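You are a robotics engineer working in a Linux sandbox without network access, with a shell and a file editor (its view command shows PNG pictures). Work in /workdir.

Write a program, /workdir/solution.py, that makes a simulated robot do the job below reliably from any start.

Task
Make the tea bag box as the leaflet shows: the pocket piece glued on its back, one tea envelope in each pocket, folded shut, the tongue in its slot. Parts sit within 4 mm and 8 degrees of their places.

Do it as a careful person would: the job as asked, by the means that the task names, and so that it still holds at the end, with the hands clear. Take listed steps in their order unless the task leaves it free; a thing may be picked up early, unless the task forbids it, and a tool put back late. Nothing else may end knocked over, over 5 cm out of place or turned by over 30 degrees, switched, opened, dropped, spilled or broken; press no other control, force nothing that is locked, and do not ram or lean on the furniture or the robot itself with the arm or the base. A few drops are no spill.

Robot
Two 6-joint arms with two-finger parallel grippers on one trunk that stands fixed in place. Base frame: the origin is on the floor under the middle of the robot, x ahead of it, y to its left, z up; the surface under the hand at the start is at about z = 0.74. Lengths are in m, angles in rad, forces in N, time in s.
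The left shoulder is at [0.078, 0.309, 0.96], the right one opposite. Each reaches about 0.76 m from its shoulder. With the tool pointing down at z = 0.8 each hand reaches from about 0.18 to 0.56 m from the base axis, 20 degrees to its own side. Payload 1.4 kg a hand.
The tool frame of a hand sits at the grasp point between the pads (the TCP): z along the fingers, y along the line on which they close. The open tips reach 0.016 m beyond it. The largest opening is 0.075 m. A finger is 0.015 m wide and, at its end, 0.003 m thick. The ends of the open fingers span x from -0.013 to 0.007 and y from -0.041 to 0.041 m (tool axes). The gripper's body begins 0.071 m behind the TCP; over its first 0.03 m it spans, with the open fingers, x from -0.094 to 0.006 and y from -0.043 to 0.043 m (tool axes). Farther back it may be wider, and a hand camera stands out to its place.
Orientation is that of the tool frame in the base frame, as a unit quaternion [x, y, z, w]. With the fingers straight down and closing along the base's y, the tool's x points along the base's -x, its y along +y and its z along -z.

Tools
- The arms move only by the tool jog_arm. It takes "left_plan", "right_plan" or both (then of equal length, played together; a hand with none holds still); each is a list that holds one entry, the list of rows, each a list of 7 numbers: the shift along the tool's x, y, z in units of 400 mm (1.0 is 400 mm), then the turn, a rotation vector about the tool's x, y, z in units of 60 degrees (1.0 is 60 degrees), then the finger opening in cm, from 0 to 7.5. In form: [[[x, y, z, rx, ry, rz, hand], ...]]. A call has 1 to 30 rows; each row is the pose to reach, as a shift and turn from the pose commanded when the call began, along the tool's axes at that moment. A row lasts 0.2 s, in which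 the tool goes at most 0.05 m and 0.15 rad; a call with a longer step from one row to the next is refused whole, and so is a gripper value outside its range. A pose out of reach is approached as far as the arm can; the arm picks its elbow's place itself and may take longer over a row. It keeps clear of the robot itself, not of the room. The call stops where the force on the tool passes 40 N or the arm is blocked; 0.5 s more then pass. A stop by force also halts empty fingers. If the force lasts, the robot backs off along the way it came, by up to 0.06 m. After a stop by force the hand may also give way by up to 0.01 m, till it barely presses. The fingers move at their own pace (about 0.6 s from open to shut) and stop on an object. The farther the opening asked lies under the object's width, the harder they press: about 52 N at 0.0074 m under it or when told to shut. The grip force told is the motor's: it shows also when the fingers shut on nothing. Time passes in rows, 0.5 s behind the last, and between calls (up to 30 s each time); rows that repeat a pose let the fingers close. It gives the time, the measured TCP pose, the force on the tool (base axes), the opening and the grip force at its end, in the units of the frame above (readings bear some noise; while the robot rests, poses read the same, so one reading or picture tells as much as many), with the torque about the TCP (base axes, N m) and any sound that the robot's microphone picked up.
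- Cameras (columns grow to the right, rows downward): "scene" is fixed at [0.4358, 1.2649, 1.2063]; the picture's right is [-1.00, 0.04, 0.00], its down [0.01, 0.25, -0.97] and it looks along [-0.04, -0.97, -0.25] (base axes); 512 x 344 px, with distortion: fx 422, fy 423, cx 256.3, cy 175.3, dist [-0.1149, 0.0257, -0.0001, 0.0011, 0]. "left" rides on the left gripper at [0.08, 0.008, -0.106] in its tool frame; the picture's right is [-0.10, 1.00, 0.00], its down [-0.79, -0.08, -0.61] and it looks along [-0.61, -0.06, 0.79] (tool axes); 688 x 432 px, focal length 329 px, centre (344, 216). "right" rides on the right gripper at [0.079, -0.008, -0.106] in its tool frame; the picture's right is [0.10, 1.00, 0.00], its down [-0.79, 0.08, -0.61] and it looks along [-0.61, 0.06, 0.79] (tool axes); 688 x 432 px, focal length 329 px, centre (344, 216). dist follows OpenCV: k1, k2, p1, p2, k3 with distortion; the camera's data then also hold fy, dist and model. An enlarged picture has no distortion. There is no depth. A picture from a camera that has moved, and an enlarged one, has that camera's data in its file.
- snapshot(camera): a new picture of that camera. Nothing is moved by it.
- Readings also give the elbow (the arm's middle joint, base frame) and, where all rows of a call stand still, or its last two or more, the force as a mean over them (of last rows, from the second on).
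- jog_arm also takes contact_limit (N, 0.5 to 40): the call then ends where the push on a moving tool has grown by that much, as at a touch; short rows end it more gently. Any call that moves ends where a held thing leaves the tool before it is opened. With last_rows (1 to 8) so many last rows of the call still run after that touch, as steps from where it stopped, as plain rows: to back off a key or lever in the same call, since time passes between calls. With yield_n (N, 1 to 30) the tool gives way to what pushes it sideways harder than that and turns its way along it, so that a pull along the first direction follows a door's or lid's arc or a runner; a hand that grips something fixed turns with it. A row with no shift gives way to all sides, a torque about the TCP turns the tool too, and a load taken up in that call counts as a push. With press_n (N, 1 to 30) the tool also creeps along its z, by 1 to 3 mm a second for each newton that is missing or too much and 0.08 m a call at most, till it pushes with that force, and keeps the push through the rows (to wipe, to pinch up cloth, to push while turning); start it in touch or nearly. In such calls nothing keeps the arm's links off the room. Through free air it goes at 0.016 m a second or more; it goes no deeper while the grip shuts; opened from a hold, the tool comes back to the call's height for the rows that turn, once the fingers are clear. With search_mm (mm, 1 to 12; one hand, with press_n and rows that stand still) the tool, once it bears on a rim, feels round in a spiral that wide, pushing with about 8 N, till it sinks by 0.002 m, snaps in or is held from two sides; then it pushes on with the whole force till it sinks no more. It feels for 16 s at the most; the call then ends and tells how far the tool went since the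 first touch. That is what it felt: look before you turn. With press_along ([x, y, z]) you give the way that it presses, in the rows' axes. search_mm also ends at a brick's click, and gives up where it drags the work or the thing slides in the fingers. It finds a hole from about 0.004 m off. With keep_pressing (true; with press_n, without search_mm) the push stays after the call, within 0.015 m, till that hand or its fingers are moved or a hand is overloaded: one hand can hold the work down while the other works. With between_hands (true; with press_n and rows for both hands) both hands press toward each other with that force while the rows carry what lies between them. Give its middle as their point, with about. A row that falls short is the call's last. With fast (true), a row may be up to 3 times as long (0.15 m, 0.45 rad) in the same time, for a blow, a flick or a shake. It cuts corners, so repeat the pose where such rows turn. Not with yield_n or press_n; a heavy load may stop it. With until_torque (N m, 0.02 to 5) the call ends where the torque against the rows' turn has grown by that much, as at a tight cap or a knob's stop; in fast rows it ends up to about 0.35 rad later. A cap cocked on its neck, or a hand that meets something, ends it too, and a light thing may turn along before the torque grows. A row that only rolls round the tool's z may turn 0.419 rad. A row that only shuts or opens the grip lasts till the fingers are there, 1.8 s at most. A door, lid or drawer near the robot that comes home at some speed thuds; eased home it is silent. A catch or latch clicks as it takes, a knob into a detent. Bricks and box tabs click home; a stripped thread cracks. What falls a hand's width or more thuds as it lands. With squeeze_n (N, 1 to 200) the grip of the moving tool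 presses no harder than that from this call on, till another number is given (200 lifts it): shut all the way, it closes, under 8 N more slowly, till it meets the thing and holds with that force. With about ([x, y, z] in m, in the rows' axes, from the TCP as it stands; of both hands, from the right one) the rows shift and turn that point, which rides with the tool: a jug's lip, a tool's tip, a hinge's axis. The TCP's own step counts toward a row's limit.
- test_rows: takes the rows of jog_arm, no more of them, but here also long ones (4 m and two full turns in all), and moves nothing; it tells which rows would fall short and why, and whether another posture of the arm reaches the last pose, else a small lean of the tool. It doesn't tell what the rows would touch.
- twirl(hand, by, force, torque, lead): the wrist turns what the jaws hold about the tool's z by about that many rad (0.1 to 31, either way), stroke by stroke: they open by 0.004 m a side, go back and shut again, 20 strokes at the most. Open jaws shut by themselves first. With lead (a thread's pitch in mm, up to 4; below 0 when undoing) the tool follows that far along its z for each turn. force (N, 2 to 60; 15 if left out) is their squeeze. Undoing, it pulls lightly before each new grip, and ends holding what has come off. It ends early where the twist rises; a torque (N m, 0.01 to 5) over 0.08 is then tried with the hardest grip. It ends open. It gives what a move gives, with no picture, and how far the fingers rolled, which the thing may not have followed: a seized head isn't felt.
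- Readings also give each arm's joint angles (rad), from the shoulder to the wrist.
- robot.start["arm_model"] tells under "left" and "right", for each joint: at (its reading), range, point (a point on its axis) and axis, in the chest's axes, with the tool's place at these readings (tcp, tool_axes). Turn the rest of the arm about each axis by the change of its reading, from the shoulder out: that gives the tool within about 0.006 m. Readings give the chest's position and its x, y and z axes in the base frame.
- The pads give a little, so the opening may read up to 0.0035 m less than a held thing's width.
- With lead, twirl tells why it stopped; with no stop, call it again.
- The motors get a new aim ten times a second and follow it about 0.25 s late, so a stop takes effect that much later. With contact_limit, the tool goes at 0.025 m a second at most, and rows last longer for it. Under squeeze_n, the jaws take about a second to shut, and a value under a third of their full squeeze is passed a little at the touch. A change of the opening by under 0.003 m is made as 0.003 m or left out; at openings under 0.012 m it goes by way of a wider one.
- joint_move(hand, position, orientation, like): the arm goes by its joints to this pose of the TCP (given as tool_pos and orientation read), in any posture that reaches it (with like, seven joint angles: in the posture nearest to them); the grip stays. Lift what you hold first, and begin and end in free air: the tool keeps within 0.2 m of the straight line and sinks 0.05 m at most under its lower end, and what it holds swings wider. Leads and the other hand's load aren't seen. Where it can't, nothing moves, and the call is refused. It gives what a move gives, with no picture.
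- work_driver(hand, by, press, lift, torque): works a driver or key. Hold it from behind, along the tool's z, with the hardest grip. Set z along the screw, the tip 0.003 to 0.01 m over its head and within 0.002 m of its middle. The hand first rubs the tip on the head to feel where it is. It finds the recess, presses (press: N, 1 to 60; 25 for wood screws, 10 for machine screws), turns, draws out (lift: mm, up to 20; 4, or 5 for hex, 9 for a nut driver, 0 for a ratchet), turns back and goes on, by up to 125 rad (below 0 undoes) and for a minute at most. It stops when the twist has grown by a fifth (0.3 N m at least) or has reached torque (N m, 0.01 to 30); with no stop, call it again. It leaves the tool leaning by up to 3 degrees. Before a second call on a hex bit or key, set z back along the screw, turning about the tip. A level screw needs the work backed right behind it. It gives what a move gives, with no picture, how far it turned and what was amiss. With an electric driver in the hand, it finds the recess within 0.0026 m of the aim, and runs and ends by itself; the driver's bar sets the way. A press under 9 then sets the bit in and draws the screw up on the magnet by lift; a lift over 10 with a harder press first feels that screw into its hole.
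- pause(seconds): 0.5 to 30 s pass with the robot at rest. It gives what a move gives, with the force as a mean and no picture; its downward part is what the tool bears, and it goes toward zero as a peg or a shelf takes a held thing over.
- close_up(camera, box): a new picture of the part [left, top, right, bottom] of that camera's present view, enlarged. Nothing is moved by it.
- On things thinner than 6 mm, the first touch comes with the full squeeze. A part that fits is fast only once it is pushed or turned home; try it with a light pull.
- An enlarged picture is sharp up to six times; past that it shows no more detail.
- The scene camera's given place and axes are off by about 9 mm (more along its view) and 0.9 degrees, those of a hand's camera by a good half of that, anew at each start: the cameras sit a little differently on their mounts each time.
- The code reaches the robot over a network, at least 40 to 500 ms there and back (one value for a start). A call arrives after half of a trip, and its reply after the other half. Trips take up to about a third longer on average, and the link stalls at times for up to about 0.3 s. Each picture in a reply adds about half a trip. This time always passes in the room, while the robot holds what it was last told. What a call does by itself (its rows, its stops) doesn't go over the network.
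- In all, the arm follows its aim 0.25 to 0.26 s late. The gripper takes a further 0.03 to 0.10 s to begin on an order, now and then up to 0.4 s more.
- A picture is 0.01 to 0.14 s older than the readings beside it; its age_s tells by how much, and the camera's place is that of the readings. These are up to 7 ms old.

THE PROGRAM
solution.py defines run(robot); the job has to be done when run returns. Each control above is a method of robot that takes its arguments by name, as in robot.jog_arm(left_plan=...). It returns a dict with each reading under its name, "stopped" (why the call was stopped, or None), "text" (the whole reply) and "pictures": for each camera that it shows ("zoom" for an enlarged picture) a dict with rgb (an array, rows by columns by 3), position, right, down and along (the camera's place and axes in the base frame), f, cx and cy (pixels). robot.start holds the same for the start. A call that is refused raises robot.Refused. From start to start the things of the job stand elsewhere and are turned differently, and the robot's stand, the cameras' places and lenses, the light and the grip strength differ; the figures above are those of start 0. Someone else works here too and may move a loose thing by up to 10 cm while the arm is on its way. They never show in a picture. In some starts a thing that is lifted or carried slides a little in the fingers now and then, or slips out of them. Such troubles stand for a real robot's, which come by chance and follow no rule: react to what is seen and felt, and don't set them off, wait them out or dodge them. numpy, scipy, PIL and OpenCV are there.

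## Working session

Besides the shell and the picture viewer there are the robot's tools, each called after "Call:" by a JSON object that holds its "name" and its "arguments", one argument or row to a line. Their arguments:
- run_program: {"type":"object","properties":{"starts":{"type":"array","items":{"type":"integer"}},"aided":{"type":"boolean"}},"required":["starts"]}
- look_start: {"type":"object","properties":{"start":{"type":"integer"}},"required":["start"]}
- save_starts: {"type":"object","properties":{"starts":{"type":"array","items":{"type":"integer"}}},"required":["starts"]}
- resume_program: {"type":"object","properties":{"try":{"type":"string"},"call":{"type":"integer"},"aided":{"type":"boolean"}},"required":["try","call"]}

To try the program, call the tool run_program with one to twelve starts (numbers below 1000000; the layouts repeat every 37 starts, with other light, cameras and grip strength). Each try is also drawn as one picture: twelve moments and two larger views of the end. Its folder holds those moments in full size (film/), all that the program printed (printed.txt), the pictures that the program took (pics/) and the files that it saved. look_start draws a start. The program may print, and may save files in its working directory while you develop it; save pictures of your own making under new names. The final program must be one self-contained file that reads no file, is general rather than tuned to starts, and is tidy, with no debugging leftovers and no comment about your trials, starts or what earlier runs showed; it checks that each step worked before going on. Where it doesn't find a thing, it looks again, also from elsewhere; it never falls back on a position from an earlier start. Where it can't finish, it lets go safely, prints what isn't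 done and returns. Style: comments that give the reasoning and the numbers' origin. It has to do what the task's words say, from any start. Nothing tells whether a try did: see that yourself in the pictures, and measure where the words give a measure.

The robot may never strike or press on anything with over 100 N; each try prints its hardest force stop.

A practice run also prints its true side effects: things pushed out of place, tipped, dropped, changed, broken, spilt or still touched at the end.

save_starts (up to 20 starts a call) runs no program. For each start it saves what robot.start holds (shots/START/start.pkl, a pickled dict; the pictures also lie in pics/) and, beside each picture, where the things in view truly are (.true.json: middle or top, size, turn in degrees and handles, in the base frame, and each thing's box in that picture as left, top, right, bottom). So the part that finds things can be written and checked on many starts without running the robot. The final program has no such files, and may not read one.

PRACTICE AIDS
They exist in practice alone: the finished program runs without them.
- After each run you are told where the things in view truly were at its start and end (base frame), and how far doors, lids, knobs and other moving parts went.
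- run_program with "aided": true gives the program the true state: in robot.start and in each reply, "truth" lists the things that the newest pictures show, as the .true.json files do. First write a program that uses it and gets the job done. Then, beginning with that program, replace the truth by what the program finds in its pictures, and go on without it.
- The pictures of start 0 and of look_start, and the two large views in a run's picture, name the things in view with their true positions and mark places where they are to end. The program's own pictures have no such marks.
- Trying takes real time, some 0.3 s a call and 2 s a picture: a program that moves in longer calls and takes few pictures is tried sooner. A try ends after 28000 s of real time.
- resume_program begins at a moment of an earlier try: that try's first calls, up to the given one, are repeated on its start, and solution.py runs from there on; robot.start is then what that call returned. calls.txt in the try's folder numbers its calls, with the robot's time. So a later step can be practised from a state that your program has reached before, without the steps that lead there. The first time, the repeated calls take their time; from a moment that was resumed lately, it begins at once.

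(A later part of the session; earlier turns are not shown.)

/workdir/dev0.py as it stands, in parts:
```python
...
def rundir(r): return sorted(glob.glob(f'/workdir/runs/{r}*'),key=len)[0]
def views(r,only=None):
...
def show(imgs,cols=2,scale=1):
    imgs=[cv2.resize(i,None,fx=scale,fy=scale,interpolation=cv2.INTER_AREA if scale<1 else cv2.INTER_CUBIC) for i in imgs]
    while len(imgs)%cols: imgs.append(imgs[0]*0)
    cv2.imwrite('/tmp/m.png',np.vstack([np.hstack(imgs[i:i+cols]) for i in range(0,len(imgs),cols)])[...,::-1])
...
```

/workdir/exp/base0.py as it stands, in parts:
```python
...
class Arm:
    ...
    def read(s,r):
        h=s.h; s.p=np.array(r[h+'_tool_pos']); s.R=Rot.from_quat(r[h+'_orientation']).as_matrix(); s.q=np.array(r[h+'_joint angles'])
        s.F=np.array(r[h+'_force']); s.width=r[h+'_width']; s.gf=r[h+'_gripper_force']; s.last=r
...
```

Call:
{"name": "run_program", "arguments": {
  "starts": [72,79,74,82,83,84,85,86,87,88],
  "aided": true
}}

```text
start 72: the program ran to its end; ended at 1334 s after 900 calls; force stops 0; side effects: none; picture: runs/115_start72/film.png
truly, at the start (base frame, m): tea bag box middle [0.318, -0.015, 0.741], turned 157.0 degrees; pleated pocket piece middle [0.262, 0.225, 0.792], turned -90.0 degrees; tea envelope middle [0.411, -0.273, 0.782], turned -82.0 degrees; tea envelope middle [0.233, -0.297, 0.782], turned -82.0 degrees; tea envelope middle [0.322, -0.285, 0.782], turned -82.0 degrees; tea bag box bottom middle [0.344, 0.045, 0.741], turned to 0.0 degrees (shut 90.0, open 0.0); tea bag box top middle [0.292, -0.076, 0.741], turned to 0.0 degrees (shut 90.0, open 0.0); tea bag box flap middle [0.278, -0.108, 0.741], turned to 0.0 degrees (shut 90.0, open 0.0); tea bag box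 tongue middle [0.271, -0.125, 0.741], turned to 0.0 degrees (shut 90.0, open 0.0); tea bag box front middle [0.369, 0.103, 0.741], turned to 0.0 degrees (shut 90.0, open 0.0); sachet board middle [0.322, -0.285, 0.753], turned -82.0 degrees; craft glue middle [0.405, 0.224, 0.814], turned -90.0 degrees; glue board middle [0.32, 0.225, 0.765], turned -90.0 degrees; leaflet middle [0.681, 0.033, 0.873], turned -90.0 degrees
truly, at the end (base frame, m): tea bag box middle [0.287, -0.004, 0.741], turned -179.0 degrees; pleated pocket piece middle [0.287, -0.004, 0.759], turned -180.0 degrees; tea envelope middle [0.288, 0.005, 0.745], turned -179.0 degrees; tea envelope middle [0.286, 0.005, 0.754], turned -179.0 degrees; tea envelope middle [0.287, 0.005, 0.763], turned -179.0 degrees; craft glue middle [0.404, 0.224, 0.814], turned -92.0 degrees; sachet board middle [0.322, -0.285, 0.753], turned -82.0 degrees; glue board middle [0.32, 0.225, 0.765], turned -90.0 degrees; tea bag box front middle [0.285, 0.116, 0.777], turned to -0.1 degrees (shut 90.0, open 0.0); tea bag box tongue middle [0.288, -0.123, 0.757], turned to -0.0 degrees (shut 90.0, open 0.0); tea towel middle [0.526, 0.517, 0.761], its own corners [[0.407, 0.588, 0.747], [0.407, 0.432, 0.759], [0.643, 0.446, 0.747], [0.643, 0.587, 0.747]], 32% lying open; tea bag box flap middle [0.288, -0.104, 0.752], turned to 1.1 degrees (shut 90.0, open 0.0); linen tray middle [0.525, 0.515, 0.76], turned -90.0 degrees; tea bag box top middle [0.288, -0.07, 0.745], turned to 11.9 degrees (shut 90.0, open 0.0); tea bag box bottom middle [0.286, 0.059, 0.749], turned to 26.1 degrees (shut 90.0, open 0.0)
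truly, parts that move: tea bag box bottom turns from 90 (shut) to 0 (open) degrees: 0 at the start, 0 to 58.5 on the way, 26.1 at the end; tea bag box top turns from 90 (shut) to 0 (open) degrees: 0 at the start, 0 to 30 on the way, 11.9 at the end; tea bag box flap turns from 90 (shut) to 0 (open) degrees: 0 at the start, 0 to 1.5 on the way, 1.1 at the end; tea bag box tongue turns from 90 (shut) to 0 (open) degrees: 0 at the start, 0 to 0 on the way, -0 at the end; tea bag box front turns from 90 (shut) to 0 (open) degrees: 0 at the start, -0.1 to 1.1 on the way, -0.1 at the end
Trying to slide the envelopes home: there is no place for the box.
Trying to slide the envelopes home: there is no place for the box.
Trying to fold the box shut: there is no place for the box.
Trying to fold the box shut: there is no place for the box.
Trying to fold the box shut: there is no place for the box.
Trying to fold the box shut: there is no place for the box.
Trying to fold the box shut: there is no place for the box.
Not done: fold the box shut.

start 79: the program ran to its end; ended at 1124 s after 990 calls; force stops 0; side effects: none; picture: runs/115_start79/film.png
truly, at the start (base frame, m): tea bag box middle [0.425, 0.023, 0.741], turned -64.0 degrees; pleated pocket piece middle [0.398, 0.274, 0.792], turned -96.0 degrees; tea envelope middle [0.514, -0.204, 0.782], turned -80.0 degrees; tea envelope middle [0.337, -0.236, 0.782], turned -80.0 degrees; tea envelope middle [0.426, -0.22, 0.782], turned -80.0 degrees; sachet board middle [0.426, -0.22, 0.753], turned -80.0 degrees; tea bag box front middle [0.31, -0.033, 0.741], turned to 0.0 degrees (shut 90.0, open 0.0); craft glue middle [0.54, 0.259, 0.814], turned -96.0 degrees; glue board middle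 [0.456, 0.268, 0.765], turned -96.0 degrees; tea bag box bottom middle [0.367, -0.006, 0.741], turned to 0.0 degrees (shut 90.0, open 0.0); tea towel middle [0.626, 0.567, 0.761], its own corners [[0.507, 0.638, 0.747], [0.507, 0.482, 0.759], [0.743, 0.496, 0.747], [0.743, 0.637, 0.747]], 32% lying open; linen tray middle [0.625, 0.565, 0.76], turned -90.0 degrees; tea bag box top middle [0.485, 0.052, 0.741], turned to 0.0 degrees (shut 90.0, open 0.0); tea bag box flap middle [0.516, 0.067, 0.741], turned to 0.0 degrees (shut 90.0, open 0.0); leaflet middle [0.702, -0.046, 0.873], turned -91.0 degrees; tea bag box tongue middle [0.533, 0.076, 0.741], turned to 0.0 degrees (shut 90.0, open 0.0)
truly, at the end (base frame, m): tea bag box middle [0.3, 0.04, 0.741], turned -179.0 degrees; pleated pocket piece middle [0.3, 0.039, 0.759], turned -179.0 degrees; tea envelope middle [0.3, 0.048, 0.754], turned -179.0 degrees; tea envelope middle [0.298, 0.048, 0.763], turned -179.0 degrees; glue board middle [0.456, 0.268, 0.765], turned -96.0 degrees; sachet board middle [0.426, -0.22, 0.753], turned -80.0 degrees; craft glue middle [0.541, 0.258, 0.814], turned -96.0 degrees; tea bag box bottom middle [0.299, 0.085, 0.76], turned to 91.7 degrees (shut 90.0, open 0.0); tea bag box front middle [0.3, 0.04, 0.778], turned to 89.1 degrees (shut 90.0, open 0.0); tea bag box tongue middle [0.3, 0.024, 0.775], turned to 89.6 degrees (shut 90.0, open 0.0); tea bag box flap middle [0.3, 0.009, 0.78], turned to 91.6 degrees (shut 90.0, open 0.0); tea bag box top middle [0.301, -0.006, 0.761], turned to 90.7 degrees (shut 90.0, open 0.0)
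truly, parts that move: tea bag box front turns from 90 (shut) to 0 (open) degrees: 0 at the start, 0 to 90.5 on the way, 89.1 at the end; tea bag box bottom turns from 90 (shut) to 0 (open) degrees: 0 at the start, 0 to 91.8 on the way, 91.7 at the end; tea bag box top turns from 90 (shut) to 0 (open) degrees: 0 at the start, 0 to 91.2 on the way, 90.7 at the end; tea bag box flap turns from 90 (shut) to 0 (open) degrees: 0 at the start, -1.4 to 91.6 on the way, 91.6 at the end; tea bag box tongue turns from 90 (shut) to 0 (open) degrees: 0 at the start, 0 to 165.1 on the way, 89.6 at the end
The box is made.

start 74: the program ran to its end; ended at 1646 s after 1041 calls; force stops 0; side effects: none; picture: runs/115_start74/film.png
truly, at the start (base frame, m): tea bag box middle [0.435, 0.03, 0.741], turned 63.0 degrees; pleated pocket piece middle [0.379, 0.334, 0.792], turned -93.0 degrees; tea envelope middle [0.486, -0.25, 0.782], turned -110.0 degrees; tea envelope middle [0.318, -0.187, 0.782], turned -110.0 degrees; tea envelope middle [0.402, -0.218, 0.782], turned -110.0 degrees; sachet board middle [0.402, -0.218, 0.753], turned -110.0 degrees; craft glue middle [0.521, 0.326, 0.814], turned -93.0 degrees; glue board middle [0.436, 0.331, 0.765], turned -93.0 degrees; tea bag box bottom middle [0.493, 0.001, 0.741], turned to 0.0 degrees (shut 90.0, open 0.0); tea bag box top middle [0.376, 0.06, 0.741], turned to 0.0 degrees (shut 90.0, open 0.0); tea bag box front middle [0.549, -0.028, 0.741], turned to 0.0 degrees (shut 90.0, open 0.0); tea bag box flap middle [0.345, 0.075, 0.741], turned to 0.0 degrees (shut 90.0, open 0.0); tea bag box tongue middle [0.327, 0.084, 0.741], turned to 0.0 degrees (shut 90.0, open 0.0); tea towel middle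 [0.576, 0.567, 0.761], its own corners [[0.457, 0.638, 0.747], [0.457, 0.482, 0.759], [0.693, 0.496, 0.747], [0.693, 0.637, 0.747]], 32% lying open; linen tray middle [0.575, 0.565, 0.76], turned -90.0 degrees
truly, at the end (base frame, m): tea bag box middle [0.336, 0.067, 0.741], turned 155.0 degrees; pleated pocket piece middle [0.336, 0.067, 0.759], turned 156.0 degrees; tea envelope middle [0.327, 0.045, 0.752], turned 155.0 degrees; tea envelope middle [0.325, 0.043, 0.759], turned 155.0 degrees; glue board middle [0.436, 0.33, 0.765], turned -93.0 degrees; craft glue middle [0.52, 0.325, 0.814], turned -95.0 degrees; sachet board middle [0.402, -0.218, 0.753], turned -110.0 degrees; tea bag box front middle [0.389, 0.184, 0.741], turned to -0.1 degrees (shut 90.0, open 0.0); tea bag box bottom middle [0.363, 0.126, 0.741], turned to 0.1 degrees (shut 90.0, open 0.0); tea bag box tongue middle [0.287, -0.041, 0.758], turned to 0.8 degrees (shut 90.0, open 0.0); tea towel middle [0.576, 0.567, 0.761], its own corners [[0.457, 0.638, 0.747], [0.457, 0.482, 0.759], [0.693, 0.496, 0.747], [0.693, 0.637, 0.747]], 32% lying open; linen tray middle [0.575, 0.565, 0.76], turned -90.0 degrees; tea bag box flap middle [0.295, -0.023, 0.753], turned to 1.3 degrees (shut 90.0, open 0.0); tea bag box top middle [0.309, 0.007, 0.745], turned to 12.7 degrees (shut 90.0, open 0.0)
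truly, parts that move: tea bag box bottom turns from 90 (shut) to 0 (open) degrees: 0 at the start, 0 to 0.1 on the way, 0.1 at the end; tea bag box top turns from 90 (shut) to 0 (open) degrees: 0 at the start, 0 to 30.1 on the way, 12.7 at the end; tea bag box front turns from 90 (shut) to 0 (open) degrees: 0 at the start, -0.1 to 0 on the way, -0.1 at the end; tea bag box flap turns from 90 (shut) to 0 (open) degrees: 0 at the start, 0 to 1.4 on the way, 1.3 at the end; tea bag box tongue turns from 90 (shut) to 0 (open) degrees: 0 at the start, 0 to 0.9 on the way, 0.8 at the end
Trying to slide the envelopes home: the fingers have missed the box.
Trying to slide the envelopes home: the fingers have missed the box.
Trying to slide the envelopes home: the fingers have missed the box.
Trying to slide the envelopes home: the fingers have missed the box.
Trying to slide the envelopes home: the fingers have missed the box.
Not done: slide the envelopes home; fold the box shut.

start 82: the program ran to its end; ended at 1572 s after 1192 calls; force stops 0; side effects: none; picture: runs/115_start82/film.png
truly, at the start (base frame, m): tea bag box middle [0.347, -0.015, 0.741], turned 42.0 degrees; pleated pocket piece middle [0.293, 0.246, 0.792], turned -81.0 degrees; tea envelope middle [0.466, -0.256, 0.782], turned -88.0 degrees; tea envelope middle [0.286, -0.262, 0.782], turned -88.0 degrees; tea envelope middle [0.376, -0.259, 0.782], turned -88.0 degrees; tea bag box flap middle [0.28, 0.06, 0.741], turned to 0.0 degrees (shut 90.0, open 0.0); tea bag box top middle [0.303, 0.034, 0.741], turned to 0.0 degrees (shut 90.0, open 0.0); tea bag box tongue middle [0.267, 0.074, 0.741], turned to 0.0 degrees (shut 90.0, open 0.0); sachet board middle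 [0.376, -0.259, 0.753], turned -88.0 degrees; tea bag box bottom middle [0.391, -0.064, 0.741], turned to 0.0 degrees (shut 90.0, open 0.0); tea bag box front middle [0.433, -0.111, 0.741], turned to 0.0 degrees (shut 90.0, open 0.0); craft glue middle [0.434, 0.268, 0.814], turned -81.0 degrees; glue board middle [0.35, 0.255, 0.765], turned -81.0 degrees; leaflet middle [0.723, -0.143, 0.873], turned -71.0 degrees
truly, at the end (base frame, m): tea bag box middle [0.355, -0.026, 0.741], turned 15.0 degrees; pleated pocket piece middle [0.356, -0.026, 0.759], turned 15.0 degrees; tea envelope middle [0.358, -0.034, 0.763], turned 15.0 degrees; craft glue middle [0.433, 0.268, 0.814], turned -82.0 degrees; glue board middle [0.35, 0.255, 0.765], turned -81.0 degrees; sachet board middle [0.376, -0.259, 0.753], turned -88.0 degrees; tea towel middle [0.576, 0.517, 0.761], its own corners [[0.457, 0.588, 0.747], [0.457, 0.432, 0.759], [0.693, 0.446, 0.747], [0.693, 0.587, 0.747]], 32% lying open; linen tray middle [0.575, 0.515, 0.76], turned -90.0 degrees; tea bag box bottom middle [0.367, -0.07, 0.76], turned to 91.3 degrees (shut 90.0, open 0.0); tea bag box front middle [0.355, -0.027, 0.778], turned to 89.4 degrees (shut 90.0, open 0.0); tea bag box top middle [0.344, 0.018, 0.761], turned to 91.0 degrees (shut 90.0, open 0.0); tea bag box tongue middle [0.351, -0.011, 0.776], turned to 90.7 degrees (shut 90.0, open 0.0); tea bag box flap middle [0.348, 0.003, 0.78], turned to 90.5 degrees (shut 90.0, open 0.0)
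truly, parts that move: tea bag box flap turns from 90 (shut) to 0 (open) degrees: 0 at the start, -1.4 to 90.5 on the way, 90.5 at the end; tea bag box top turns from 90 (shut) to 0 (open) degrees: 0 at the start, 0 to 91.5 on the way, 91 at the end; tea bag box tongue turns from 90 (shut) to 0 (open) degrees: 0 at the start, 0 to 170.3 on the way, 90.7 at the end; tea bag box bottom turns from 90 (shut) to 0 (open) degrees: 0 at the start, 0 to 91.5 on the way, 91.3 at the end; tea bag box front turns from 90 (shut) to 0 (open) degrees: 0 at the start, 0 to 89.4 on the way, 89.4 at the end
The box is made.

start 83: the program ran to its end; ended at 537 s after 396 calls; force stops 0; side effects: none; picture: runs/115_start83/film.png
truly, at the start (base frame, m): tea bag box middle [0.388, -0.107, 0.741], turned -68.0 degrees; pleated pocket piece middle [0.327, 0.202, 0.792], turned -71.0 degrees; tea envelope middle [0.475, -0.322, 0.782], turned -82.0 degrees; tea envelope middle [0.296, -0.346, 0.782], turned -82.0 degrees; tea envelope middle [0.386, -0.334, 0.782], turned -82.0 degrees; glue board middle [0.381, 0.22, 0.765], turned -71.0 degrees; craft glue middle [0.462, 0.247, 0.814], turned -71.0 degrees; sachet board middle [0.386, -0.334, 0.753], turned -82.0 degrees; linen tray middle [0.575, 0.465, 0.76], turned -90.0 degrees; tea towel middle [0.576, 0.467, 0.761], its own corners [[0.457, 0.538, 0.747], [0.457, 0.382, 0.759], [0.693, 0.396, 0.747], [0.693, 0.537, 0.747]], 32% lying open; tea bag box bottom middle [0.327, -0.131, 0.741], turned to 0.0 degrees (shut 90.0, open 0.0); tea bag box top middle [0.449, -0.082, 0.741], turned to 0.0 degrees (shut 90.0, open 0.0); tea bag box front middle [0.268, -0.155, 0.741], turned to 0.0 degrees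 (shut 90.0, open 0.0); tea bag box flap middle [0.481, -0.069, 0.741], turned to 0.0 degrees (shut 90.0, open 0.0); tea bag box tongue middle [0.499, -0.062, 0.741], turned to 0.0 degrees (shut 90.0, open 0.0)
truly, at the end (base frame, m): tea bag box middle [0.389, -0.09, 0.741], turned -67.0 degrees; pleated pocket piece middle [0.328, 0.199, 0.792], turned -71.0 degrees; tea envelope middle [0.475, -0.322, 0.782], turned -82.0 degrees; tea envelope middle [0.296, -0.346, 0.782], turned -82.0 degrees; tea envelope middle [0.386, -0.334, 0.782], turned -82.0 degrees; sachet board middle [0.386, -0.334, 0.753], turned -82.0 degrees; craft glue middle [0.462, 0.247, 0.814], turned -71.0 degrees; glue board middle [0.381, 0.22, 0.765], turned -71.0 degrees; tea bag box front middle [0.27, -0.14, 0.741], turned to -0.0 degrees (shut 90.0, open 0.0); tea bag box bottom middle [0.329, -0.115, 0.741], turned to 0.0 degrees (shut 90.0, open 0.0); tea towel middle [0.576, 0.467, 0.761], its own corners [[0.457, 0.538, 0.747], [0.457, 0.382, 0.759], [0.693, 0.396, 0.747], [0.693, 0.537, 0.747]], 32% lying open; linen tray middle [0.575, 0.465, 0.76], turned -90.0 degrees
truly, parts that move: tea bag box bottom turns from 90 (shut) to 0 (open) degrees: 0 at the start, 0 to 0 on the way, 0 at the end; tea bag box top turns from 90 (shut) to 0 (open) degrees: 0 at the start, 0 to 0 on the way, 0 at the end; tea bag box front turns from 90 (shut) to 0 (open) degrees: 0 at the start, 0 to 0 on the way, -0 at the end; tea bag box flap turns from 90 (shut) to 0 (open) degrees: 0 at the start, 0 to 0 on the way, -0 at the end; tea bag box tongue turns from 90 (shut) to 0 (open) degrees: 0 at the start, 0 to 0 on the way, -0 at the end
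Trying to lay the pocket piece ready: the fingers have missed the piece.
Trying to lay the pocket piece ready: the fingers have missed the piece.
Trying to lay the pocket piece ready: the fingers have missed the piece.
Trying to lay the pocket piece ready: no room to take the piece.
Trying to lay the pocket piece ready: the fingers have missed the piece.
Not done: lay the pocket piece ready; spread the glue; set the pocket piece on the back; put the green envelope in; put the yellow envelope in; put the purple envelope in; slide the envelopes home; fold the box shut.

start 84: the program ran to its end; ended at 1161 s after 888 calls; force stops 0; side effects: none; picture: runs/115_start84/film.png
truly, at the start (base frame, m): tea bag box middle [0.523, 0.105, 0.741], turned 83.0 degrees; pleated pocket piece middle [0.49, 0.435, 0.792], turned -116.0 degrees; tea envelope middle [0.625, -0.125, 0.782], turned -87.0 degrees; tea envelope middle [0.446, -0.135, 0.782], turned -87.0 degrees; tea envelope middle [0.536, -0.13, 0.782], turned -87.0 degrees; tea bag box tongue middle [0.404, 0.119, 0.741], turned to 0.0 degrees (shut 90.0, open 0.0); tea bag box flap middle [0.423, 0.117, 0.741], turned to 0.0 degrees (shut 90.0, open 0.0); tea bag box top middle [0.458, 0.113, 0.741], turned to 0.0 degrees (shut 90.0, open 0.0); craft glue middle [0.618, 0.373, 0.814], turned -116.0 degrees; glue board middle [0.542, 0.409, 0.765], turned -116.0 degrees; tea bag box bottom middle [0.588, 0.097, 0.741], turned to 0.0 degrees (shut 90.0, open 0.0); tea bag box front middle [0.651, 0.09, 0.741], turned to 0.0 degrees (shut 90.0, open 0.0)
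truly, at the end (base frame, m): tea bag box middle [0.523, 0.105, 0.741], turned 83.0 degrees; pleated pocket piece middle [0.465, 0.115, 0.759], turned 83.0 degrees; tea envelope middle [0.625, -0.125, 0.782], turned -87.0 degrees; tea envelope middle [0.446, -0.135, 0.782], turned -87.0 degrees; tea envelope middle [0.536, -0.13, 0.782], turned -87.0 degrees; glue board middle [0.542, 0.41, 0.765], turned -116.0 degrees; craft glue middle [0.618, 0.373, 0.814], turned -115.0 degrees; tea bag box tongue middle [0.404, 0.119, 0.741], turned to 0.0 degrees (shut 90.0, open 0.0); tea bag box flap middle [0.423, 0.117, 0.741], turned to 0.0 degrees (shut 90.0, open 0.0); tea bag box top middle [0.458, 0.113, 0.741], turned to -0.0 degrees (shut 90.0, open 0.0); sachet board middle [0.536, -0.13, 0.753], turned -87.0 degrees
truly, parts that move: tea bag box tongue turns from 90 (shut) to 0 (open) degrees: 0 at the start, 0 to 0 on the way, 0 at the end; tea bag box flap turns from 90 (shut) to 0 (open) degrees: 0 at the start, 0 to 0 on the way, 0 at the end; tea bag box top turns from 90 (shut) to 0 (open) degrees: 0 at the start, 0 to 0 on the way, -0 at the end; tea bag box bottom turns from 90 (shut) to 0 (open) degrees: 0 at the start, 0 to 0.1 on the way, 0 at the end; tea bag box front turns from 90 (shut) to 0 (open) degrees: 0 at the start, 0 to 0 on the way, -0 at the end
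Trying to set the pocket piece on the back: row 1 steps farther than a row can; nothing moved.
Trying to set the pocket piece on the back: the box is not where it was.
Trying to set the pocket piece on the back: the box is not where it was.
Trying to set the pocket piece on the back: row 1 steps farther than a row can; nothing moved.
Trying to set the pocket piece on the back: row 1 steps farther than a row can; nothing moved.
Not done: set the pocket piece on the back; put the green envelope in; put the yellow envelope in; put the purple envelope in; slide the envelopes home; fold the box shut.

start 85: the program ran to its end; ended at 1470 s after 1137 calls; force stops 0; side effects: none; picture: runs/115_start85/film.png
truly, at the start (base frame, m): tea bag box middle [0.373, -0.029, 0.741], turned 175.0 degrees; pleated pocket piece middle [0.268, 0.234, 0.792], turned -83.0 degrees; tea envelope middle [0.41, -0.284, 0.782], turned -98.0 degrees; tea envelope middle [0.231, -0.258, 0.782], turned -98.0 degrees; tea envelope middle [0.32, -0.271, 0.782], turned -98.0 degrees; sachet board middle [0.32, -0.271, 0.753], turned -98.0 degrees; tea bag box bottom middle [0.379, 0.035, 0.741], turned to 0.0 degrees (shut 90.0, open 0.0); tea bag box tongue middle [0.363, -0.149, 0.741], turned to 0.0 degrees (shut 90.0, open 0.0); tea bag box front middle [0.384, 0.099, 0.741], turned to 0.0 degrees (shut 90.0, open 0.0); tea bag box flap middle [0.365, -0.13, 0.741], turned to 0.0 degrees (shut 90.0, open 0.0); tea bag box top middle [0.368, -0.095, 0.741], turned to 0.0 degrees (shut 90.0, open 0.0); craft glue middle [0.41, 0.252, 0.814], turned -83.0 degrees; glue board middle [0.325, 0.241, 0.765], turned -83.0 degrees; leaflet middle [0.676, -0.115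, 0.873], turned -82.0 degrees
truly, at the end (base frame, m): tea bag box middle [0.348, -0.042, 0.741], turned -14.0 degrees; pleated pocket piece middle [0.348, -0.042, 0.759], turned -14.0 degrees; tea envelope middle [0.346, -0.051, 0.763], turned -14.0 degrees; craft glue middle [0.409, 0.252, 0.814], turned -83.0 degrees; sachet board middle [0.32, -0.271, 0.753], turned -98.0 degrees; glue board middle [0.325, 0.241, 0.765], turned -83.0 degrees; tea towel middle [0.526, 0.517, 0.761], its own corners [[0.407, 0.588, 0.747], [0.407, 0.432, 0.759], [0.643, 0.446, 0.747], [0.643, 0.587, 0.747]], 32% lying open; linen tray middle [0.525, 0.515, 0.76], turned -90.0 degrees; tea bag box bottom middle [0.337, -0.087, 0.76], turned to 91.2 degrees (shut 90.0, open 0.0); tea bag box front middle [0.348, -0.043, 0.778], turned to 89.5 degrees (shut 90.0, open 0.0); tea bag box tongue middle [0.352, -0.027, 0.775], turned to 93.7 degrees (shut 90.0, open 0.0); tea bag box flap middle [0.355, -0.013, 0.78], turned to 91.1 degrees (shut 90.0, open 0.0)
truly, parts that move: tea bag box bottom turns from 90 (shut) to 0 (open) degrees: 0 at the start, 0 to 91.4 on the way, 91.2 at the end; tea bag box tongue turns from 90 (shut) to 0 (open) degrees: 0 at the start, 0 to 166.7 on the way, 93.7 at the end; tea bag box front turns from 90 (shut) to 0 (open) degrees: 0 at the start, 0 to 89.5 on the way, 89.5 at the end; tea bag box flap turns from 90 (shut) to 0 (open) degrees: 0 at the start, -1.3 to 91.1 on the way, 91.1 at the end; tea bag box top turns from 90 (shut) to 0 (open) degrees: 0 at the start, 0 to 91.6 on the way, 91.2 at the end
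The box is made.

start 86: the program ran to its end; ended at 1402 s after 1112 calls; force stops 0; side effects: none; picture: runs/115_start86/film.png
truly, at the start (base frame, m): tea bag box middle [0.358, 0.093, 0.741], turned 175.0 degrees; pleated pocket piece middle [0.262, 0.395, 0.792], turned -104.0 degrees; tea envelope middle [0.425, -0.164, 0.782], turned -89.0 degrees; tea envelope middle [0.245, -0.167, 0.782], turned -89.0 degrees; tea envelope middle [0.335, -0.165, 0.782], turned -89.0 degrees; tea bag box bottom middle [0.364, 0.158, 0.741], turned to 0.0 degrees (shut 90.0, open 0.0); tea bag box front middle [0.37, 0.221, 0.741], turned to 0.0 degrees (shut 90.0, open 0.0); tea bag box top middle [0.352, 0.028, 0.741], turned to 0.0 degrees (shut 90.0, open 0.0); tea bag box flap middle [0.348, -0.007, 0.741], turned to 0.0 degrees (shut 90.0, open 0.0); craft glue middle [0.4, 0.36, 0.814], turned -104.0 degrees; tea bag box tongue middle [0.347, -0.026, 0.741], turned to 0.0 degrees (shut 90.0, open 0.0); glue board middle [0.318, 0.381, 0.765], turned -104.0 degrees; sachet board middle [0.335, -0.165, 0.753], turned -89.0 degrees; leaflet middle [0.637, -0.022, 0.873], turned -99.0 degrees
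truly, at the end (base frame, m): tea bag box middle [0.351, 0.072, 0.741], turned -15.0 degrees; pleated pocket piece middle [0.352, 0.072, 0.759], turned -15.0 degrees; tea envelope middle [0.35, 0.063, 0.763], turned -15.0 degrees; craft glue middle [0.401, 0.36, 0.814], turned -104.0 degrees; glue board middle [0.318, 0.381, 0.765], turned -104.0 degrees; sachet board middle [0.335, -0.165, 0.753], turned -89.0 degrees; tea bag box flap middle [0.359, 0.101, 0.78], turned to 91.3 degrees (shut 90.0, open 0.0); tea bag box top middle [0.363, 0.116, 0.761], turned to 90.9 degrees (shut 90.0, open 0.0); tea bag box tongue middle [0.355, 0.087, 0.775], turned to 87.4 degrees (shut 90.0, open 0.0); tea bag box front middle [0.351, 0.071, 0.778], turned to 89.3 degrees (shut 90.0, open 0.0); tea towel middle [0.526, 0.617, 0.761], its own corners [[0.407, 0.688, 0.747], [0.407, 0.532, 0.759], [0.643, 0.546, 0.747], [0.643, 0.687, 0.747]], 32% lying open; linen tray middle [0.525, 0.615, 0.76], turned -90.0 degrees; tea bag box bottom middle [0.339, 0.028, 0.76], turned to 91.4 degrees (shut 90.0, open 0.0)
truly, parts that move: tea bag box bottom turns from 90 (shut) to 0 (open) degrees: 0 at the start, 0 to 91.5 on the way, 91.4 at the end; tea bag box front turns from 90 (shut) to 0 (open) degrees: 0 at the start, 0 to 91.6 on the way, 89.3 at the end; tea bag box top turns from 90 (shut) to 0 (open) degrees: 0 at the start, 0 to 91.4 on the way, 90.9 at the end; tea bag box flap turns from 90 (shut) to 0 (open) degrees: 0 at the start, -1.5 to 91.3 on the way, 91.3 at the end; tea bag box tongue turns from 90 (shut) to 0 (open) degrees: 0 at the start, 0 to 153.5 on the way, 87.4 at the end
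The box is made.

start 87: the program ran to its end; ended at 493 s after 348 calls; force stops 0; side effects: none; picture: runs/115_start87/film.png
truly, at the start (base frame, m): tea bag box middle [0.501, 0.066, 0.741], turned 134.0 degrees; pleated pocket piece middle [0.425, 0.306, 0.792], turned -74.0 degrees; tea envelope middle [0.582, -0.16, 0.782], turned -87.0 degrees; tea envelope middle [0.403, -0.171, 0.782], turned -87.0 degrees; tea envelope middle [0.492, -0.165, 0.782], turned -87.0 degrees; sachet board middle [0.492, -0.165, 0.753], turned -87.0 degrees; glue board middle [0.48, 0.322, 0.765], turned -74.0 degrees; tea bag box tongue middle [0.414, -0.017, 0.741], turned to 0.0 degrees (shut 90.0, open 0.0); tea bag box top middle [0.453, 0.02, 0.741], turned to 0.0 degrees (shut 90.0, open 0.0); craft glue middle [0.562, 0.344, 0.814], turned -74.0 degrees; tea bag box flap middle [0.428, -0.004, 0.741], turned to 0.0 degrees (shut 90.0, open 0.0); tea bag box bottom middle [0.548, 0.111, 0.741], turned to 0.0 degrees (shut 90.0, open 0.0); tea bag box front middle [0.594, 0.154, 0.741], turned to 0.0 degrees (shut 90.0, open 0.0)
truly, at the end (base frame, m): tea bag box middle [0.501, 0.066, 0.741], turned 134.0 degrees; pleated pocket piece middle [0.355, 0.159, 0.758], turned 161.0 degrees; tea envelope middle [0.582, -0.16, 0.782], turned -87.0 degrees; tea envelope middle [0.403, -0.171, 0.782], turned -87.0 degrees; tea envelope middle [0.492, -0.165, 0.782], turned -87.0 degrees; glue board middle [0.48, 0.322, 0.765], turned -74.0 degrees; craft glue middle [0.562, 0.344, 0.814], turned -74.0 degrees; sachet board middle [0.492, -0.165, 0.753], turned -87.0 degrees
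truly, parts that move: tea bag box tongue turns from 90 (shut) to 0 (open) degrees: 0 at the start, 0 to 0 on the way, 0 at the end; tea bag box top turns from 90 (shut) to 0 (open) degrees: 0 at the start, 0 to 0 on the way, 0 at the end; tea bag box flap turns from 90 (shut) to 0 (open) degrees: 0 at the start, 0 to 0 on the way, 0 at the end; tea bag box bottom turns from 90 (shut) to 0 (open) degrees: 0 at the start, 0 to 0 on the way, 0 at the end; tea bag box front turns from 90 (shut) to 0 (open) degrees: 0 at the start, 0 to 0 on the way, 0 at the end
Trying to spread the glue: no room to take the bottle.
Trying to spread the glue: no room to take the bottle.
Trying to spread the glue: no room to take the bottle.
Trying to spread the glue: no room to take the bottle.
Trying to spread the glue: no room to take the bottle.
Not done: spread the glue; set the pocket piece on the back; put the green envelope in; put the yellow envelope in; put the purple envelope in; slide the envelopes home; fold the box shut.

start 88: the program ran to its end; ended at 1531 s after 999 calls; force stops 0; side effects: none; picture: runs/115_start88/film.png
truly, at the start (base frame, m): tea bag box middle [0.471, 0.041, 0.741], turned -138.0 degrees; pleated pocket piece middle [0.401, 0.325, 0.792], turned -95.0 degrees; tea envelope middle [0.529, -0.182, 0.782], turned -87.0 degrees; tea envelope middle [0.35, -0.191, 0.782], turned -87.0 degrees; tea envelope middle [0.44, -0.186, 0.782], turned -87.0 degrees; glue board middle [0.458, 0.32, 0.765], turned -95.0 degrees; craft glue middle [0.543, 0.312, 0.814], turned -95.0 degrees; sachet board middle [0.44, -0.186, 0.753], turned -87.0 degrees; tea bag box front middle [0.386, 0.137, 0.741], turned to 0.0 degrees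 (shut 90.0, open 0.0)
truly, at the end (base frame, m): tea bag box middle [0.326, 0.076, 0.741], turned -170.0 degrees; pleated pocket piece middle [0.327, 0.076, 0.759], turned -171.0 degrees; tea envelope middle [0.324, 0.085, 0.763], turned -171.0 degrees; glue board middle [0.458, 0.32, 0.765], turned -95.0 degrees; craft glue middle [0.543, 0.313, 0.814], turned -96.0 degrees; tea bag box bottom middle [0.319, 0.121, 0.76], turned to 91.2 degrees (shut 90.0, open 0.0); sachet board middle [0.44, -0.186, 0.753], turned -87.0 degrees; tea bag box front middle [0.326, 0.077, 0.778], turned to 89.6 degrees (shut 90.0, open 0.0); tea bag box tongue middle [0.329, 0.061, 0.776], turned to 95.9 degrees (shut 90.0, open 0.0); tea bag box flap middle [0.331, 0.047, 0.781], turned to 88.8 degrees (shut 90.0, open 0.0); tea bag box top middle [0.334, 0.032, 0.761], turned to 91.4 degrees (shut 90.0, open 0.0)
truly, parts that move: tea bag box front turns from 90 (shut) to 0 (open) degrees: 0 at the start, 0 to 90.2 on the way, 89.6 at the end; tea bag box bottom turns from 90 (shut) to 0 (open) degrees: 0 at the start, 0 to 91.3 on the way, 91.2 at the end; tea bag box top turns from 90 (shut) to 0 (open) degrees: 0 at the start, 0 to 91.7 on the way, 91.4 at the end; tea bag box flap turns from 90 (shut) to 0 (open) degrees: 0 at the start, -1.1 to 88.8 on the way, 88.8 at the end; tea bag box tongue turns from 90 (shut) to 0 (open) degrees: 0 at the start, 0 to 169.8 on the way, 95.9 at the end
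Trying to spread the glue: the left hand was stopped.
The box is made.
```

```bash
cd /workdir && for s in 72 79 74 82 83 84 85 86 87 88; do echo "== $s: $(grep -h -E 'shut on (piece|box)' runs/115_start$s/out.txt | awk '{printf "%s:%s/%s ", substr($5,1,1),$6*1000,$7}' | cut -c1-420)"; done; grep -n -E "sight piece|shut on|TROUBLE|!!|calibrated|^#[0-9]+ t[0-9]+ +(left|right) |ease" runs/115_start83/out.txt | cut -c1-230 | sed -n 1,40p
```

```text
== 72: p:67.7/9.4 p:67.9/9.4 b:68.4/3.7 b:69.3/0.1 b:67.9/8.8 b:68.2/4.8 b:67.9/8.9 b:67.9/8.3 b:67.7/10.0 b:68.4/3.6 b:67.7/9.1 b:68.4/3.7 b:67.9/9.1 
== 79: p:67.8/8.2 p:67.5/9.2 b:67.5/8.6 b:67.5/9.2 
== 74: p:67.6/8.9 p:68.3/3.5 p:69.2/0.0 p:67.6/8.5 b:67.9/9.2 b:68.3/3.7 b:68.1/0.0 b:68.1/0.1 b:68.1/0.1 b:68.1/0.1 b:68.1/0.1 b:68.1/0.0 b:68.1/0.0 b:68.1/0.0 b:68.1/0.0 b:69/0.0 b:69/0.0 b:68.1/0.1 b:69/0.0 b:69.7/0.2 b:67.6/0.1 b:68.5/0.0 b:68.5/0.0 b:69/2.0 b:69/0.1 b:69/0.0 b:69/0.0 b:68.1/0.0 b:68.1/0.0 b:68.1/0.1 b:69.2/0.0 b:69.2/0.1 b:69/0.0 b:69/0.1 b:69/0.1 b:69.2/0.0 b:69.5/0.0 b:69/0.1 b:69/0.1 b:69/0.0 b:68.1
== 82: p:69.2/0.0 p:67.6/8.0 p:69/0.1 p:69.2/0.0 p:67.6/8.0 b:67.6/8.0 b:69.7/0.0 b:68.3/3.3 b:67.6/8.1 b:69.2/0.1 b:67.6/7.5 
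== 83: p:68.6/0.1 p:68.7/0.1 p:67.8/0.1 p:67.8/0.0 p:68.7/0.1 p:68.5/0.0 p:68.5/0.0 p:67.5/0.0 p:67.5/0.1 p:68.7/0.0 p:68.7/0.1 p:67.8/0.0 p:67.8/0.0 p:67.8/0.1 p:67.8/0.0 p:67.8/0.2 p:68.7/0.1 p:67.8/0.0 p:67.8/0.1 p:67.8/0.1 p:67.8/0.1 p:67.8/0.0 p:67.8/0.0 p:67.8/0.1 p:67.8/0.0 p:67.8/0.1 p:67.8/0.0 p:67.8/0.0 p:68.7/0.0 p:67.8/0.0 p:67.8/0.1 p:67.8/0.1 p:67.8/0.1 p:67.8/0.1 p:67.8/0.1 p:67.8/0.1 
== 84: p:67.7/8.7 p:67.7/9.0 p:67.7/8.4 p:68.4/4.0 p:67.7/8.5 p:68.4/3.9 p:67.7/8.8 p:67.7/8.4 
== 85: p:67.7/8.2 p:67.7/8.8 b:68.4/3.4 b:67.7/8.6 b:67.7/8.4 b:68.4/3.5 b:67.7/8.2 
== 86: p:67.5/8.1 p:67.5/8.9 b:68.3/4.1 b:67.5/8.5 b:67.5/9.4 b:67.5/7.7 
== 87: p:67.7/9.8 
== 88: p:67.6/8.7 p:67.5/8.8 b:67.5/9.7 b:67.6/8.4 
31:#114 t186 calibrated ([ 393.9 -105.6  741.5] mm, [  -0.    -0.  -158.4] deg) [0.54 0.84 2.06] [-0.04 0.01 0.03 -0.08] [0. 0.02 0.18 0.2 ]
32:#114 t186    left [ 0.64 0.2 0.13 -5.31 3.38 5.76] [-12.78 2.19 2.26 -7.53 -14.76] [ 9.34 -3.19 1.2 ] [-0.28 -0.6 -0.08] [0.82 1.02 0.34]
33:#114 t186    right [ 0.04 -0.1 -0.01 0.8 -0.38 0.19] [ 10.75 -0.67 -0.56 -0.67 -10.15] [-11.52 2.59 14.88] [ 0.19 0.36 -0.25] [ 1.07 -0.11 0.38]
36:#117 t194   ease look at the bottle 2.0583
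53:#138 t222   ease fetch the blank 4.1655
55:#167 t254   ease look at the box 2.4932
57:#173 t263   ease take the piece 1.2415
58:#177 t268   sight piece 0.9337 ([352.6 212.6 791.7] mm, [ 116.5   19.9 -117.2] deg) [-0.91 1.56 5.31]
59:#186 t276   sight piece 0.9541 ([352.6 212.4 792.2] mm, [ 116.3   20.4 -116.8] deg) [ 0.01 -0.17 0.49]
60:#191 t282   shut on piece 0.0686 0.1 [ 0.2 -0.6 0.1]
61:#193 t285   shut on piece 0.0687 0.1 [-0.1 -0.2 0.5]
62:#195 t287   shut on piece 0.0678 0.1 [ 0.5 -0.3 -0.4]
63:#197 t290   shut on piece 0.0678 0.0 [ 0. -0.2 0.3]
64:#199 t292   shut on piece 0.0687 0.1 [-0.8 -0.7 -0.2]
65:#201 t295   shut on piece 0.0685 0.0 [0.5 0.1 0.2]
66:#203 t298   shut on piece 0.0685 0.0 [-0.2 0.8 -0.6]
67:#205 t300   shut on piece 0.0675 0.0 [ 0.4 -0.2 0.3]
68:#207 t303   shut on piece 0.0675 0.1 [ 0.4 -0.2 -0.1]
69:#208 t304 TROUBLE lay the pocket piece ready the fingers have missed the piece box=[389. -90. 741.]/-67.0/0 piece=[327. 201. 792.]/-71.0/90 envelope=[ 475. -322.  782.]/-82.0/90 envelope=[ 386. -334.  782.]/-82.0/90 glue=[462. 
72:#223 t326   ease take the piece 1.2983
73:#226 t329   sight piece 0.7386 ([360.2 213.3 789.4] mm, [ 117.1   19.4 -117. ] deg) [2.33 2.29 9.54]
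74:#234 t337   sight piece 0.7234 ([351.6 213.6 792.3] mm, [ 116.3   20.4 -116.5] deg) [-8.62 0.34 2.9 ]
75:#242 t344   sight piece 0.6701 ([352.2 212.  792.5] mm, [ 116.7   19.8 -116.9] deg) [ 0.57 -1.63 0.2 ]
76:#250 t351   sight piece 0.7344 ([359.6 214.4 790.5] mm, [ 116.1   20.9 -116.3] deg) [ 7.39 2.45 -2.02]
77:#254 t355   sight piece 0.6904 ([360.3 214.8 790.3] mm, [ 116.1   20.8 -116.3] deg) [ 0.72 0.4 -0.28]
78:#259 t361   shut on piece 0.0687 0.0 [-1.5 0.8 0.2]
79:#261 t363   shut on piece 0.0687 0.1 [0.6 0.8 0.3]
80:#263 t366   shut on piece 0.0678 0.0 [ 0. 0.9 -0.1]
81:#265 t368   shut on piece 0.0678 0.0 [-0.8 -0.3 -0.3]
82:#267 t371   shut on piece 0.0678 0.1 [-0.6 0.6 0.3]
83:#269 t373   shut on piece 0.0678 0.0 [-0.1 0.5 0.4]
84:#271 t376   shut on piece 0.0678 0.2 [-0.9 0.6 -0.5]
85:#273 t379   shut on piece 0.0687 0.1 [ 0.6 -0.4 -0.4]
86:#275 t381   shut on piece 0.0678 0.0 [ 1.1 -0.7 0.6]
87:#276 t382 TROUBLE lay the pocket piece ready the fingers have missed the piece box=[389. -90. 741.]/-67.0/0 piece=[327. 201. 792.]/-71.0/90 envelope=[ 475. -322.  782.]/-82.0/90 envelope=[ 386. -334.  782.]/-82.0/90 glue=[462. 
90:#291 t404   ease take the piece 1.253
91:#294 t407   sight piece 0.7541 ([360.1 213.2 789.5] mm, [ 117.2   19.3 -116.9] deg) [2.88 1.71 8.74]
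92:#302 t416   sight piece 0.7231 ([359.7 213.5 790.6] mm, [ 116.3   20.5 -116.5] deg) [-0.34 0.34 1.06]
93:#307 t422   shut on piece 0.0678 0.1 [-0.3 0.7 0.5]
94:#309 t424   shut on piece 0.0678 0.1 [-1.4 0.1 0.4]
```

```bash
cd /workdir && cat > t124.py <<'E'
exec(open('dev0.py').read())
V=views('115_start83',[186,234])
im=[v.rgb for v in V.values()]
import re
L=open(rundir('115_start74')+'/out.txt').read().split('\n')
i=[k for k,l in enumerate(L) if 'shut on box' in l]
for l in L[i[1]-4:i[3]+1]: print(l[:260])
ns=[int(re.match(r'#(\d+)',l)[1]) for l in L[i[1]-3:] if 'sight box' in l]
V=views('115_start74',[ns[1],ns[3]]); im+=[v.rgb for v in V.values()]
show(im,2,1.1)
E
python3 t124.py; grep -n -E "PIECE =|PLATE =|MOUTHS|LEDGES|ROOFS" -A2 src/b_shapes.py | cut -c1-200 | head -30
echo; grep -n -E "TROUBLE|CRASH|!!|line up|OFFSET|across|bond" runs/115_start84/out.txt | cut -c1-330 | head -24
echo; grep -n -E "TROUBLE|CRASH|!!|ease|sight bottle" runs/115_start87/out.txt | cut -c1-200 | sed -n 1,14p
echo; grep -n -E "TROUBLE|CRASH|!!|places|  box \[" runs/115_start72/out.txt | cut -c1-200 | head -20;  grep -n -B3 -E "TROUBLE" runs/115_start88/out.txt | cut -c1-260
```

```text
#756 t1160   ease take the box 4.017
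#759 t1166   sight box 0.9878 ([337.   61.5 741.7] mm, [-0.1  0.5 67.1] deg) [-0.15 -0.21 -0.02]
#769 t1178   sight box 0.9187 ([337.5  61.9 742. ] mm, [-0.   0.4 67.2] deg) [0.5 0.44 0.3 ]
#777 t1187   sight box 0.9953 ([337.   61.7 742. ] mm, [-0.   0.5 67. ] deg) [-0.46 -0.22 0.01]
#783 t1196   shut on box 0.0683 3.7 [ 0.7 -1.3 0.6]
#786 t1201   shut on box 0.0681 0.0 [-1.8 0.9 1.1]
#788 t1204   shut on box 0.0681 0.1 [-0.5 -0.2 -0.3]
12:LEDGES = ((-7.5, 0.8), (-7.5, 10.1), (-1.5, 19.0))    # u where each pocket's floor begins, w of it
13:MOUTHS = (-7.5, -1.5, 4.7)                            # u where each pocket's roof begins
14:ROOFS = (9.7, 18.6, 27.4)                             # and its w
15-ORDER = ("green", "yellow", "purple")                 # the leaflet's steps 3 to 5, lowest pocket first
16-
--
46:    return faces + [np.c_[oblong(u, 44, 32), np.full(4, w)] for u, w in zip(MOUTHS, ROOFS)]
47-
48-
--
93:PIECE, PLATE = Shape(piece_faces()), Shape(piece_faces()[:6])
94-# An envelope is 68 x 56 x 5 with rounded edges: two slabs stand for the rounding.
95-ENVELOPE = Shape(prism(oblong(-34, 34, 28), -1, 1) + prism(oblong(-33, 33, 27), -2.5, 2.5))

114:#359 t494   across 0.9971 0.6095 [-61.87 1.83 27.25] [-0.27 2.37] 0.1713 [-0.72 -0.75] [ 0.01 -0.16] cam [ 21.01 -283.71 220.31]
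115:#360 t494 CRASH set the pocket piece on the back row 1 steps farther than a row can; nothing moved box=[523. 105. 741.]/83.0/0 piece=[461. 114. 785.]/83.0/1 envelope=[ 625. -125.  782.]/-87.0/90 envelope=[ 446. -135.  782.]/-87.0/90 envelope=[ 536. -130.  782.]/-87.0/90 top=0.0 flap=-0.0 tongue=0.0 bottom=0.1 front=-0.0 glue
131:#415 t571 TROUBLE set the pocket piece on the back the box is not where it was box=[523. 105. 741.]/83.0/0 piece=[523. 102. 788.]/83.0/1 envelope=[ 625. -125.  782.]/-87.0/90 envelope=[ 446. -135.  782.]/-87.0/90 envelope=[ 536. -130.  782.]/-87.0/90 bottom=0.1 top=0.0 flap=-0.0 front=-0.0 tongue=0.0 glue=[618. 373. 814.]/-1
182:#584 t783 TROUBLE set the pocket piece on the back the box is not where it was box=[523. 105. 741.]/83.0/0 piece=[523. 106. 787.]/83.0/1 envelope=[ 625. -125.  782.]/-87.0/90 envelope=[ 446. -135.  782.]/-87.0/90 envelope=[ 536. -130.  782.]/-87.0/90 bottom=0.1 top=0.0 front=-0.0 flap=-0.0 tongue=0.0 glue=[619. 373. 814.]/-1
203:#665 t884   across 1.0 0.6243 [-61.45 2.78 25.49] [-0.11 3.41] -0.0371 [-0.79 -0.85] [-0.19 0.18] cam [ 25.33 -285.11 220.07]
204:#666 t884 CRASH set the pocket piece on the back row 1 steps farther than a row can; nothing moved box=[523. 105. 741.]/83.0/0 piece=[462. 115. 783.]/84.0/1 envelope=[ 625. -125.  782.]/-87.0/90 envelope=[ 446. -135.  782.]/-87.0/90 envelope=[ 536. -130.  782.]/-87.0/90 top=0.0 flap=-0.0 tongue=0.0 bottom=0.1 front=-0.0 glue
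265:#877 t1138   across 1.0 0.5918 [-59.87 3.23 24.92] [-1.38 2.24] 1.746 [0.44 0.23] [-2.08 -0.11] cam [ 23. -286.69 218.9 ]
266:#878 t1138 CRASH set the pocket piece on the back row 1 steps farther than a row can; nothing moved box=[523. 105. 741.]/83.0/0 piece=[465. 115. 784.]/83.0/1 envelope=[ 625. -125.  782.]/-87.0/90 envelope=[ 446. -135.  782.]/-87.0/90 envelope=[ 536. -130.  782.]/-87.0/90 top=0.0 flap=-0.0 tongue=0.0 bottom=0.1 front=-0.0 glu

33:#107 t174   ease look at the bottle 2.372
34:#110 t178   sight bottle 0.8809 ([551.2 355.2 760.6] mm, [-0.1  0.  -0. ] deg) [-5.19 2.54 0.56]
48:#127 t201   ease take the piece 1.4396
54:#160 t230   ease lay the piece down 1
60:#169 t249   ease look at the bottle 3.0524
61:#173 t256   sight bottle 0.4456 ([543.1 355.2 760. ] mm, [-0.  0. -5.] deg) [-8.13 0. -0.52]
67:#190 t277   ease look at the bottle 1.7678
69:#195 t283   ease take the bottle 0.15
70:#195 t283 TROUBLE spread the glue no room to take the bottle box=[501.  66. 741.]/134.0/0 piece=[355. 159. 758.]/161.0/0 envelope=[ 582. -160.  782.]/-87.0/90 envelope=[ 403. -171.  782.]/-87.0/90 
72:#209 t304   ease look at the bottle 1.7678
73:#213 t311   sight bottle 0.2075 ([ 575.3 -141.2  760. ] mm, [ 0.  -0.   0.4] deg) [-5.22 8.12 0.7 ]
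79:#231 t332   ease look at the bottle 1.3516
81:#234 t337   ease take the bottle 0.15
82:#234 t337 TROUBLE spread the glue no room to take the bottle box=[501.  66. 741.]/134.0/0 piece=[355. 159. 758.]/161.0/0 envelope=[ 582. -160.  782.]/-87.0/90 envelope=[ 403. -171.  782.]/-87.0/90 

116:#329 t451   places 1.5
117:#329 t451   box [('left', 3), ('left', 7), ('right', 0), ('right', 2), ('right', 6)] ([333.8 -21.7 741.5] mm, [ 0.   0.  68.4] deg)
218:#629 t845   places 0.2089
219:#629 t845   places 1.0
220:#629 t845   box [('right', 2)] ([291.3 -31.7 741.5] mm, [  0.    0.  -41.1] deg)
229:#667 t909   places 0.0883
230:#667 t909 TROUBLE slide the envelopes home there is no place for the box box=[298. -37. 741.]/48.0/0 piece=[299. -37. 759.]/48.0/0 envelope=[306. -43. 745.]/48.0/0 envelope=[307. -42. 754.]/48.0/0
235:#680 t941   places 0.0883
236:#680 t941   places 1.0
237:#680 t941   box [('right', 5)] ([328.9 -13.1 741.5] mm, [  -0.    -0.  -109.3] deg)
245:#714 t998   places 0.0883
246:#714 t998 TROUBLE slide the envelopes home there is no place for the box box=[338. -16. 741.]/-20.0/0 piece=[338. -17. 759.]/-21.0/0 envelope=[334. -25. 745.]/-21.0/0 envelope=[336. -26. 754.]/-21
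251:#729 t1032   places 0.0883
252:#729 t1032   places 1.0
253:#729 t1032   box [('right', 5)] ([328.9 -13.1 741.5] mm, [  -0.    -0.  -109.3] deg)
261:#764 t1087   places 0.2012
262:#764 t1087   places 1.0
263:#764 t1087   box [('left', 0), ('left', 2), ('left', 6), ('right', 1), ('right', 3), ('right', 5), ('right', 7)] ([334.9 -39.7 741.5] mm, [  0.    0.  -47.6] deg)
273:#810 t1151   box [('right', 0), ('right', 2), ('right', 4), ('right', 6)] ([279.2   0.7 741.5] mm, [ 0.   0.  91.2] deg)
288:#851 t1213   places 0.0883
84-#240 t421   unmoved 0 0.9816
85-#240 t421   sight hole 0.9211 ([546.1 318.  760.9] mm, [ 0.  -0.   1.5] deg) [ 0.29 -0.78 -0.81]
86-#244 t428    !! ['stopped in row 2 (left hand): the held thing left the tool; the commanded pose is now the measured one']
87:#244 t428 TROUBLE spread the glue the left hand was stopped box=[471.  41. 741.]/-138.0/0 piece=[302.  59. 758.]/148.0/0 envelope=[ 529. -182.  782.]/-87.0/90 envelope=[ 440. -186.  782.]/-87.0/90 glue=[537. 314. 816.]/-97.0/12 front=0.0 bottom=0.0 top=0.0 
```

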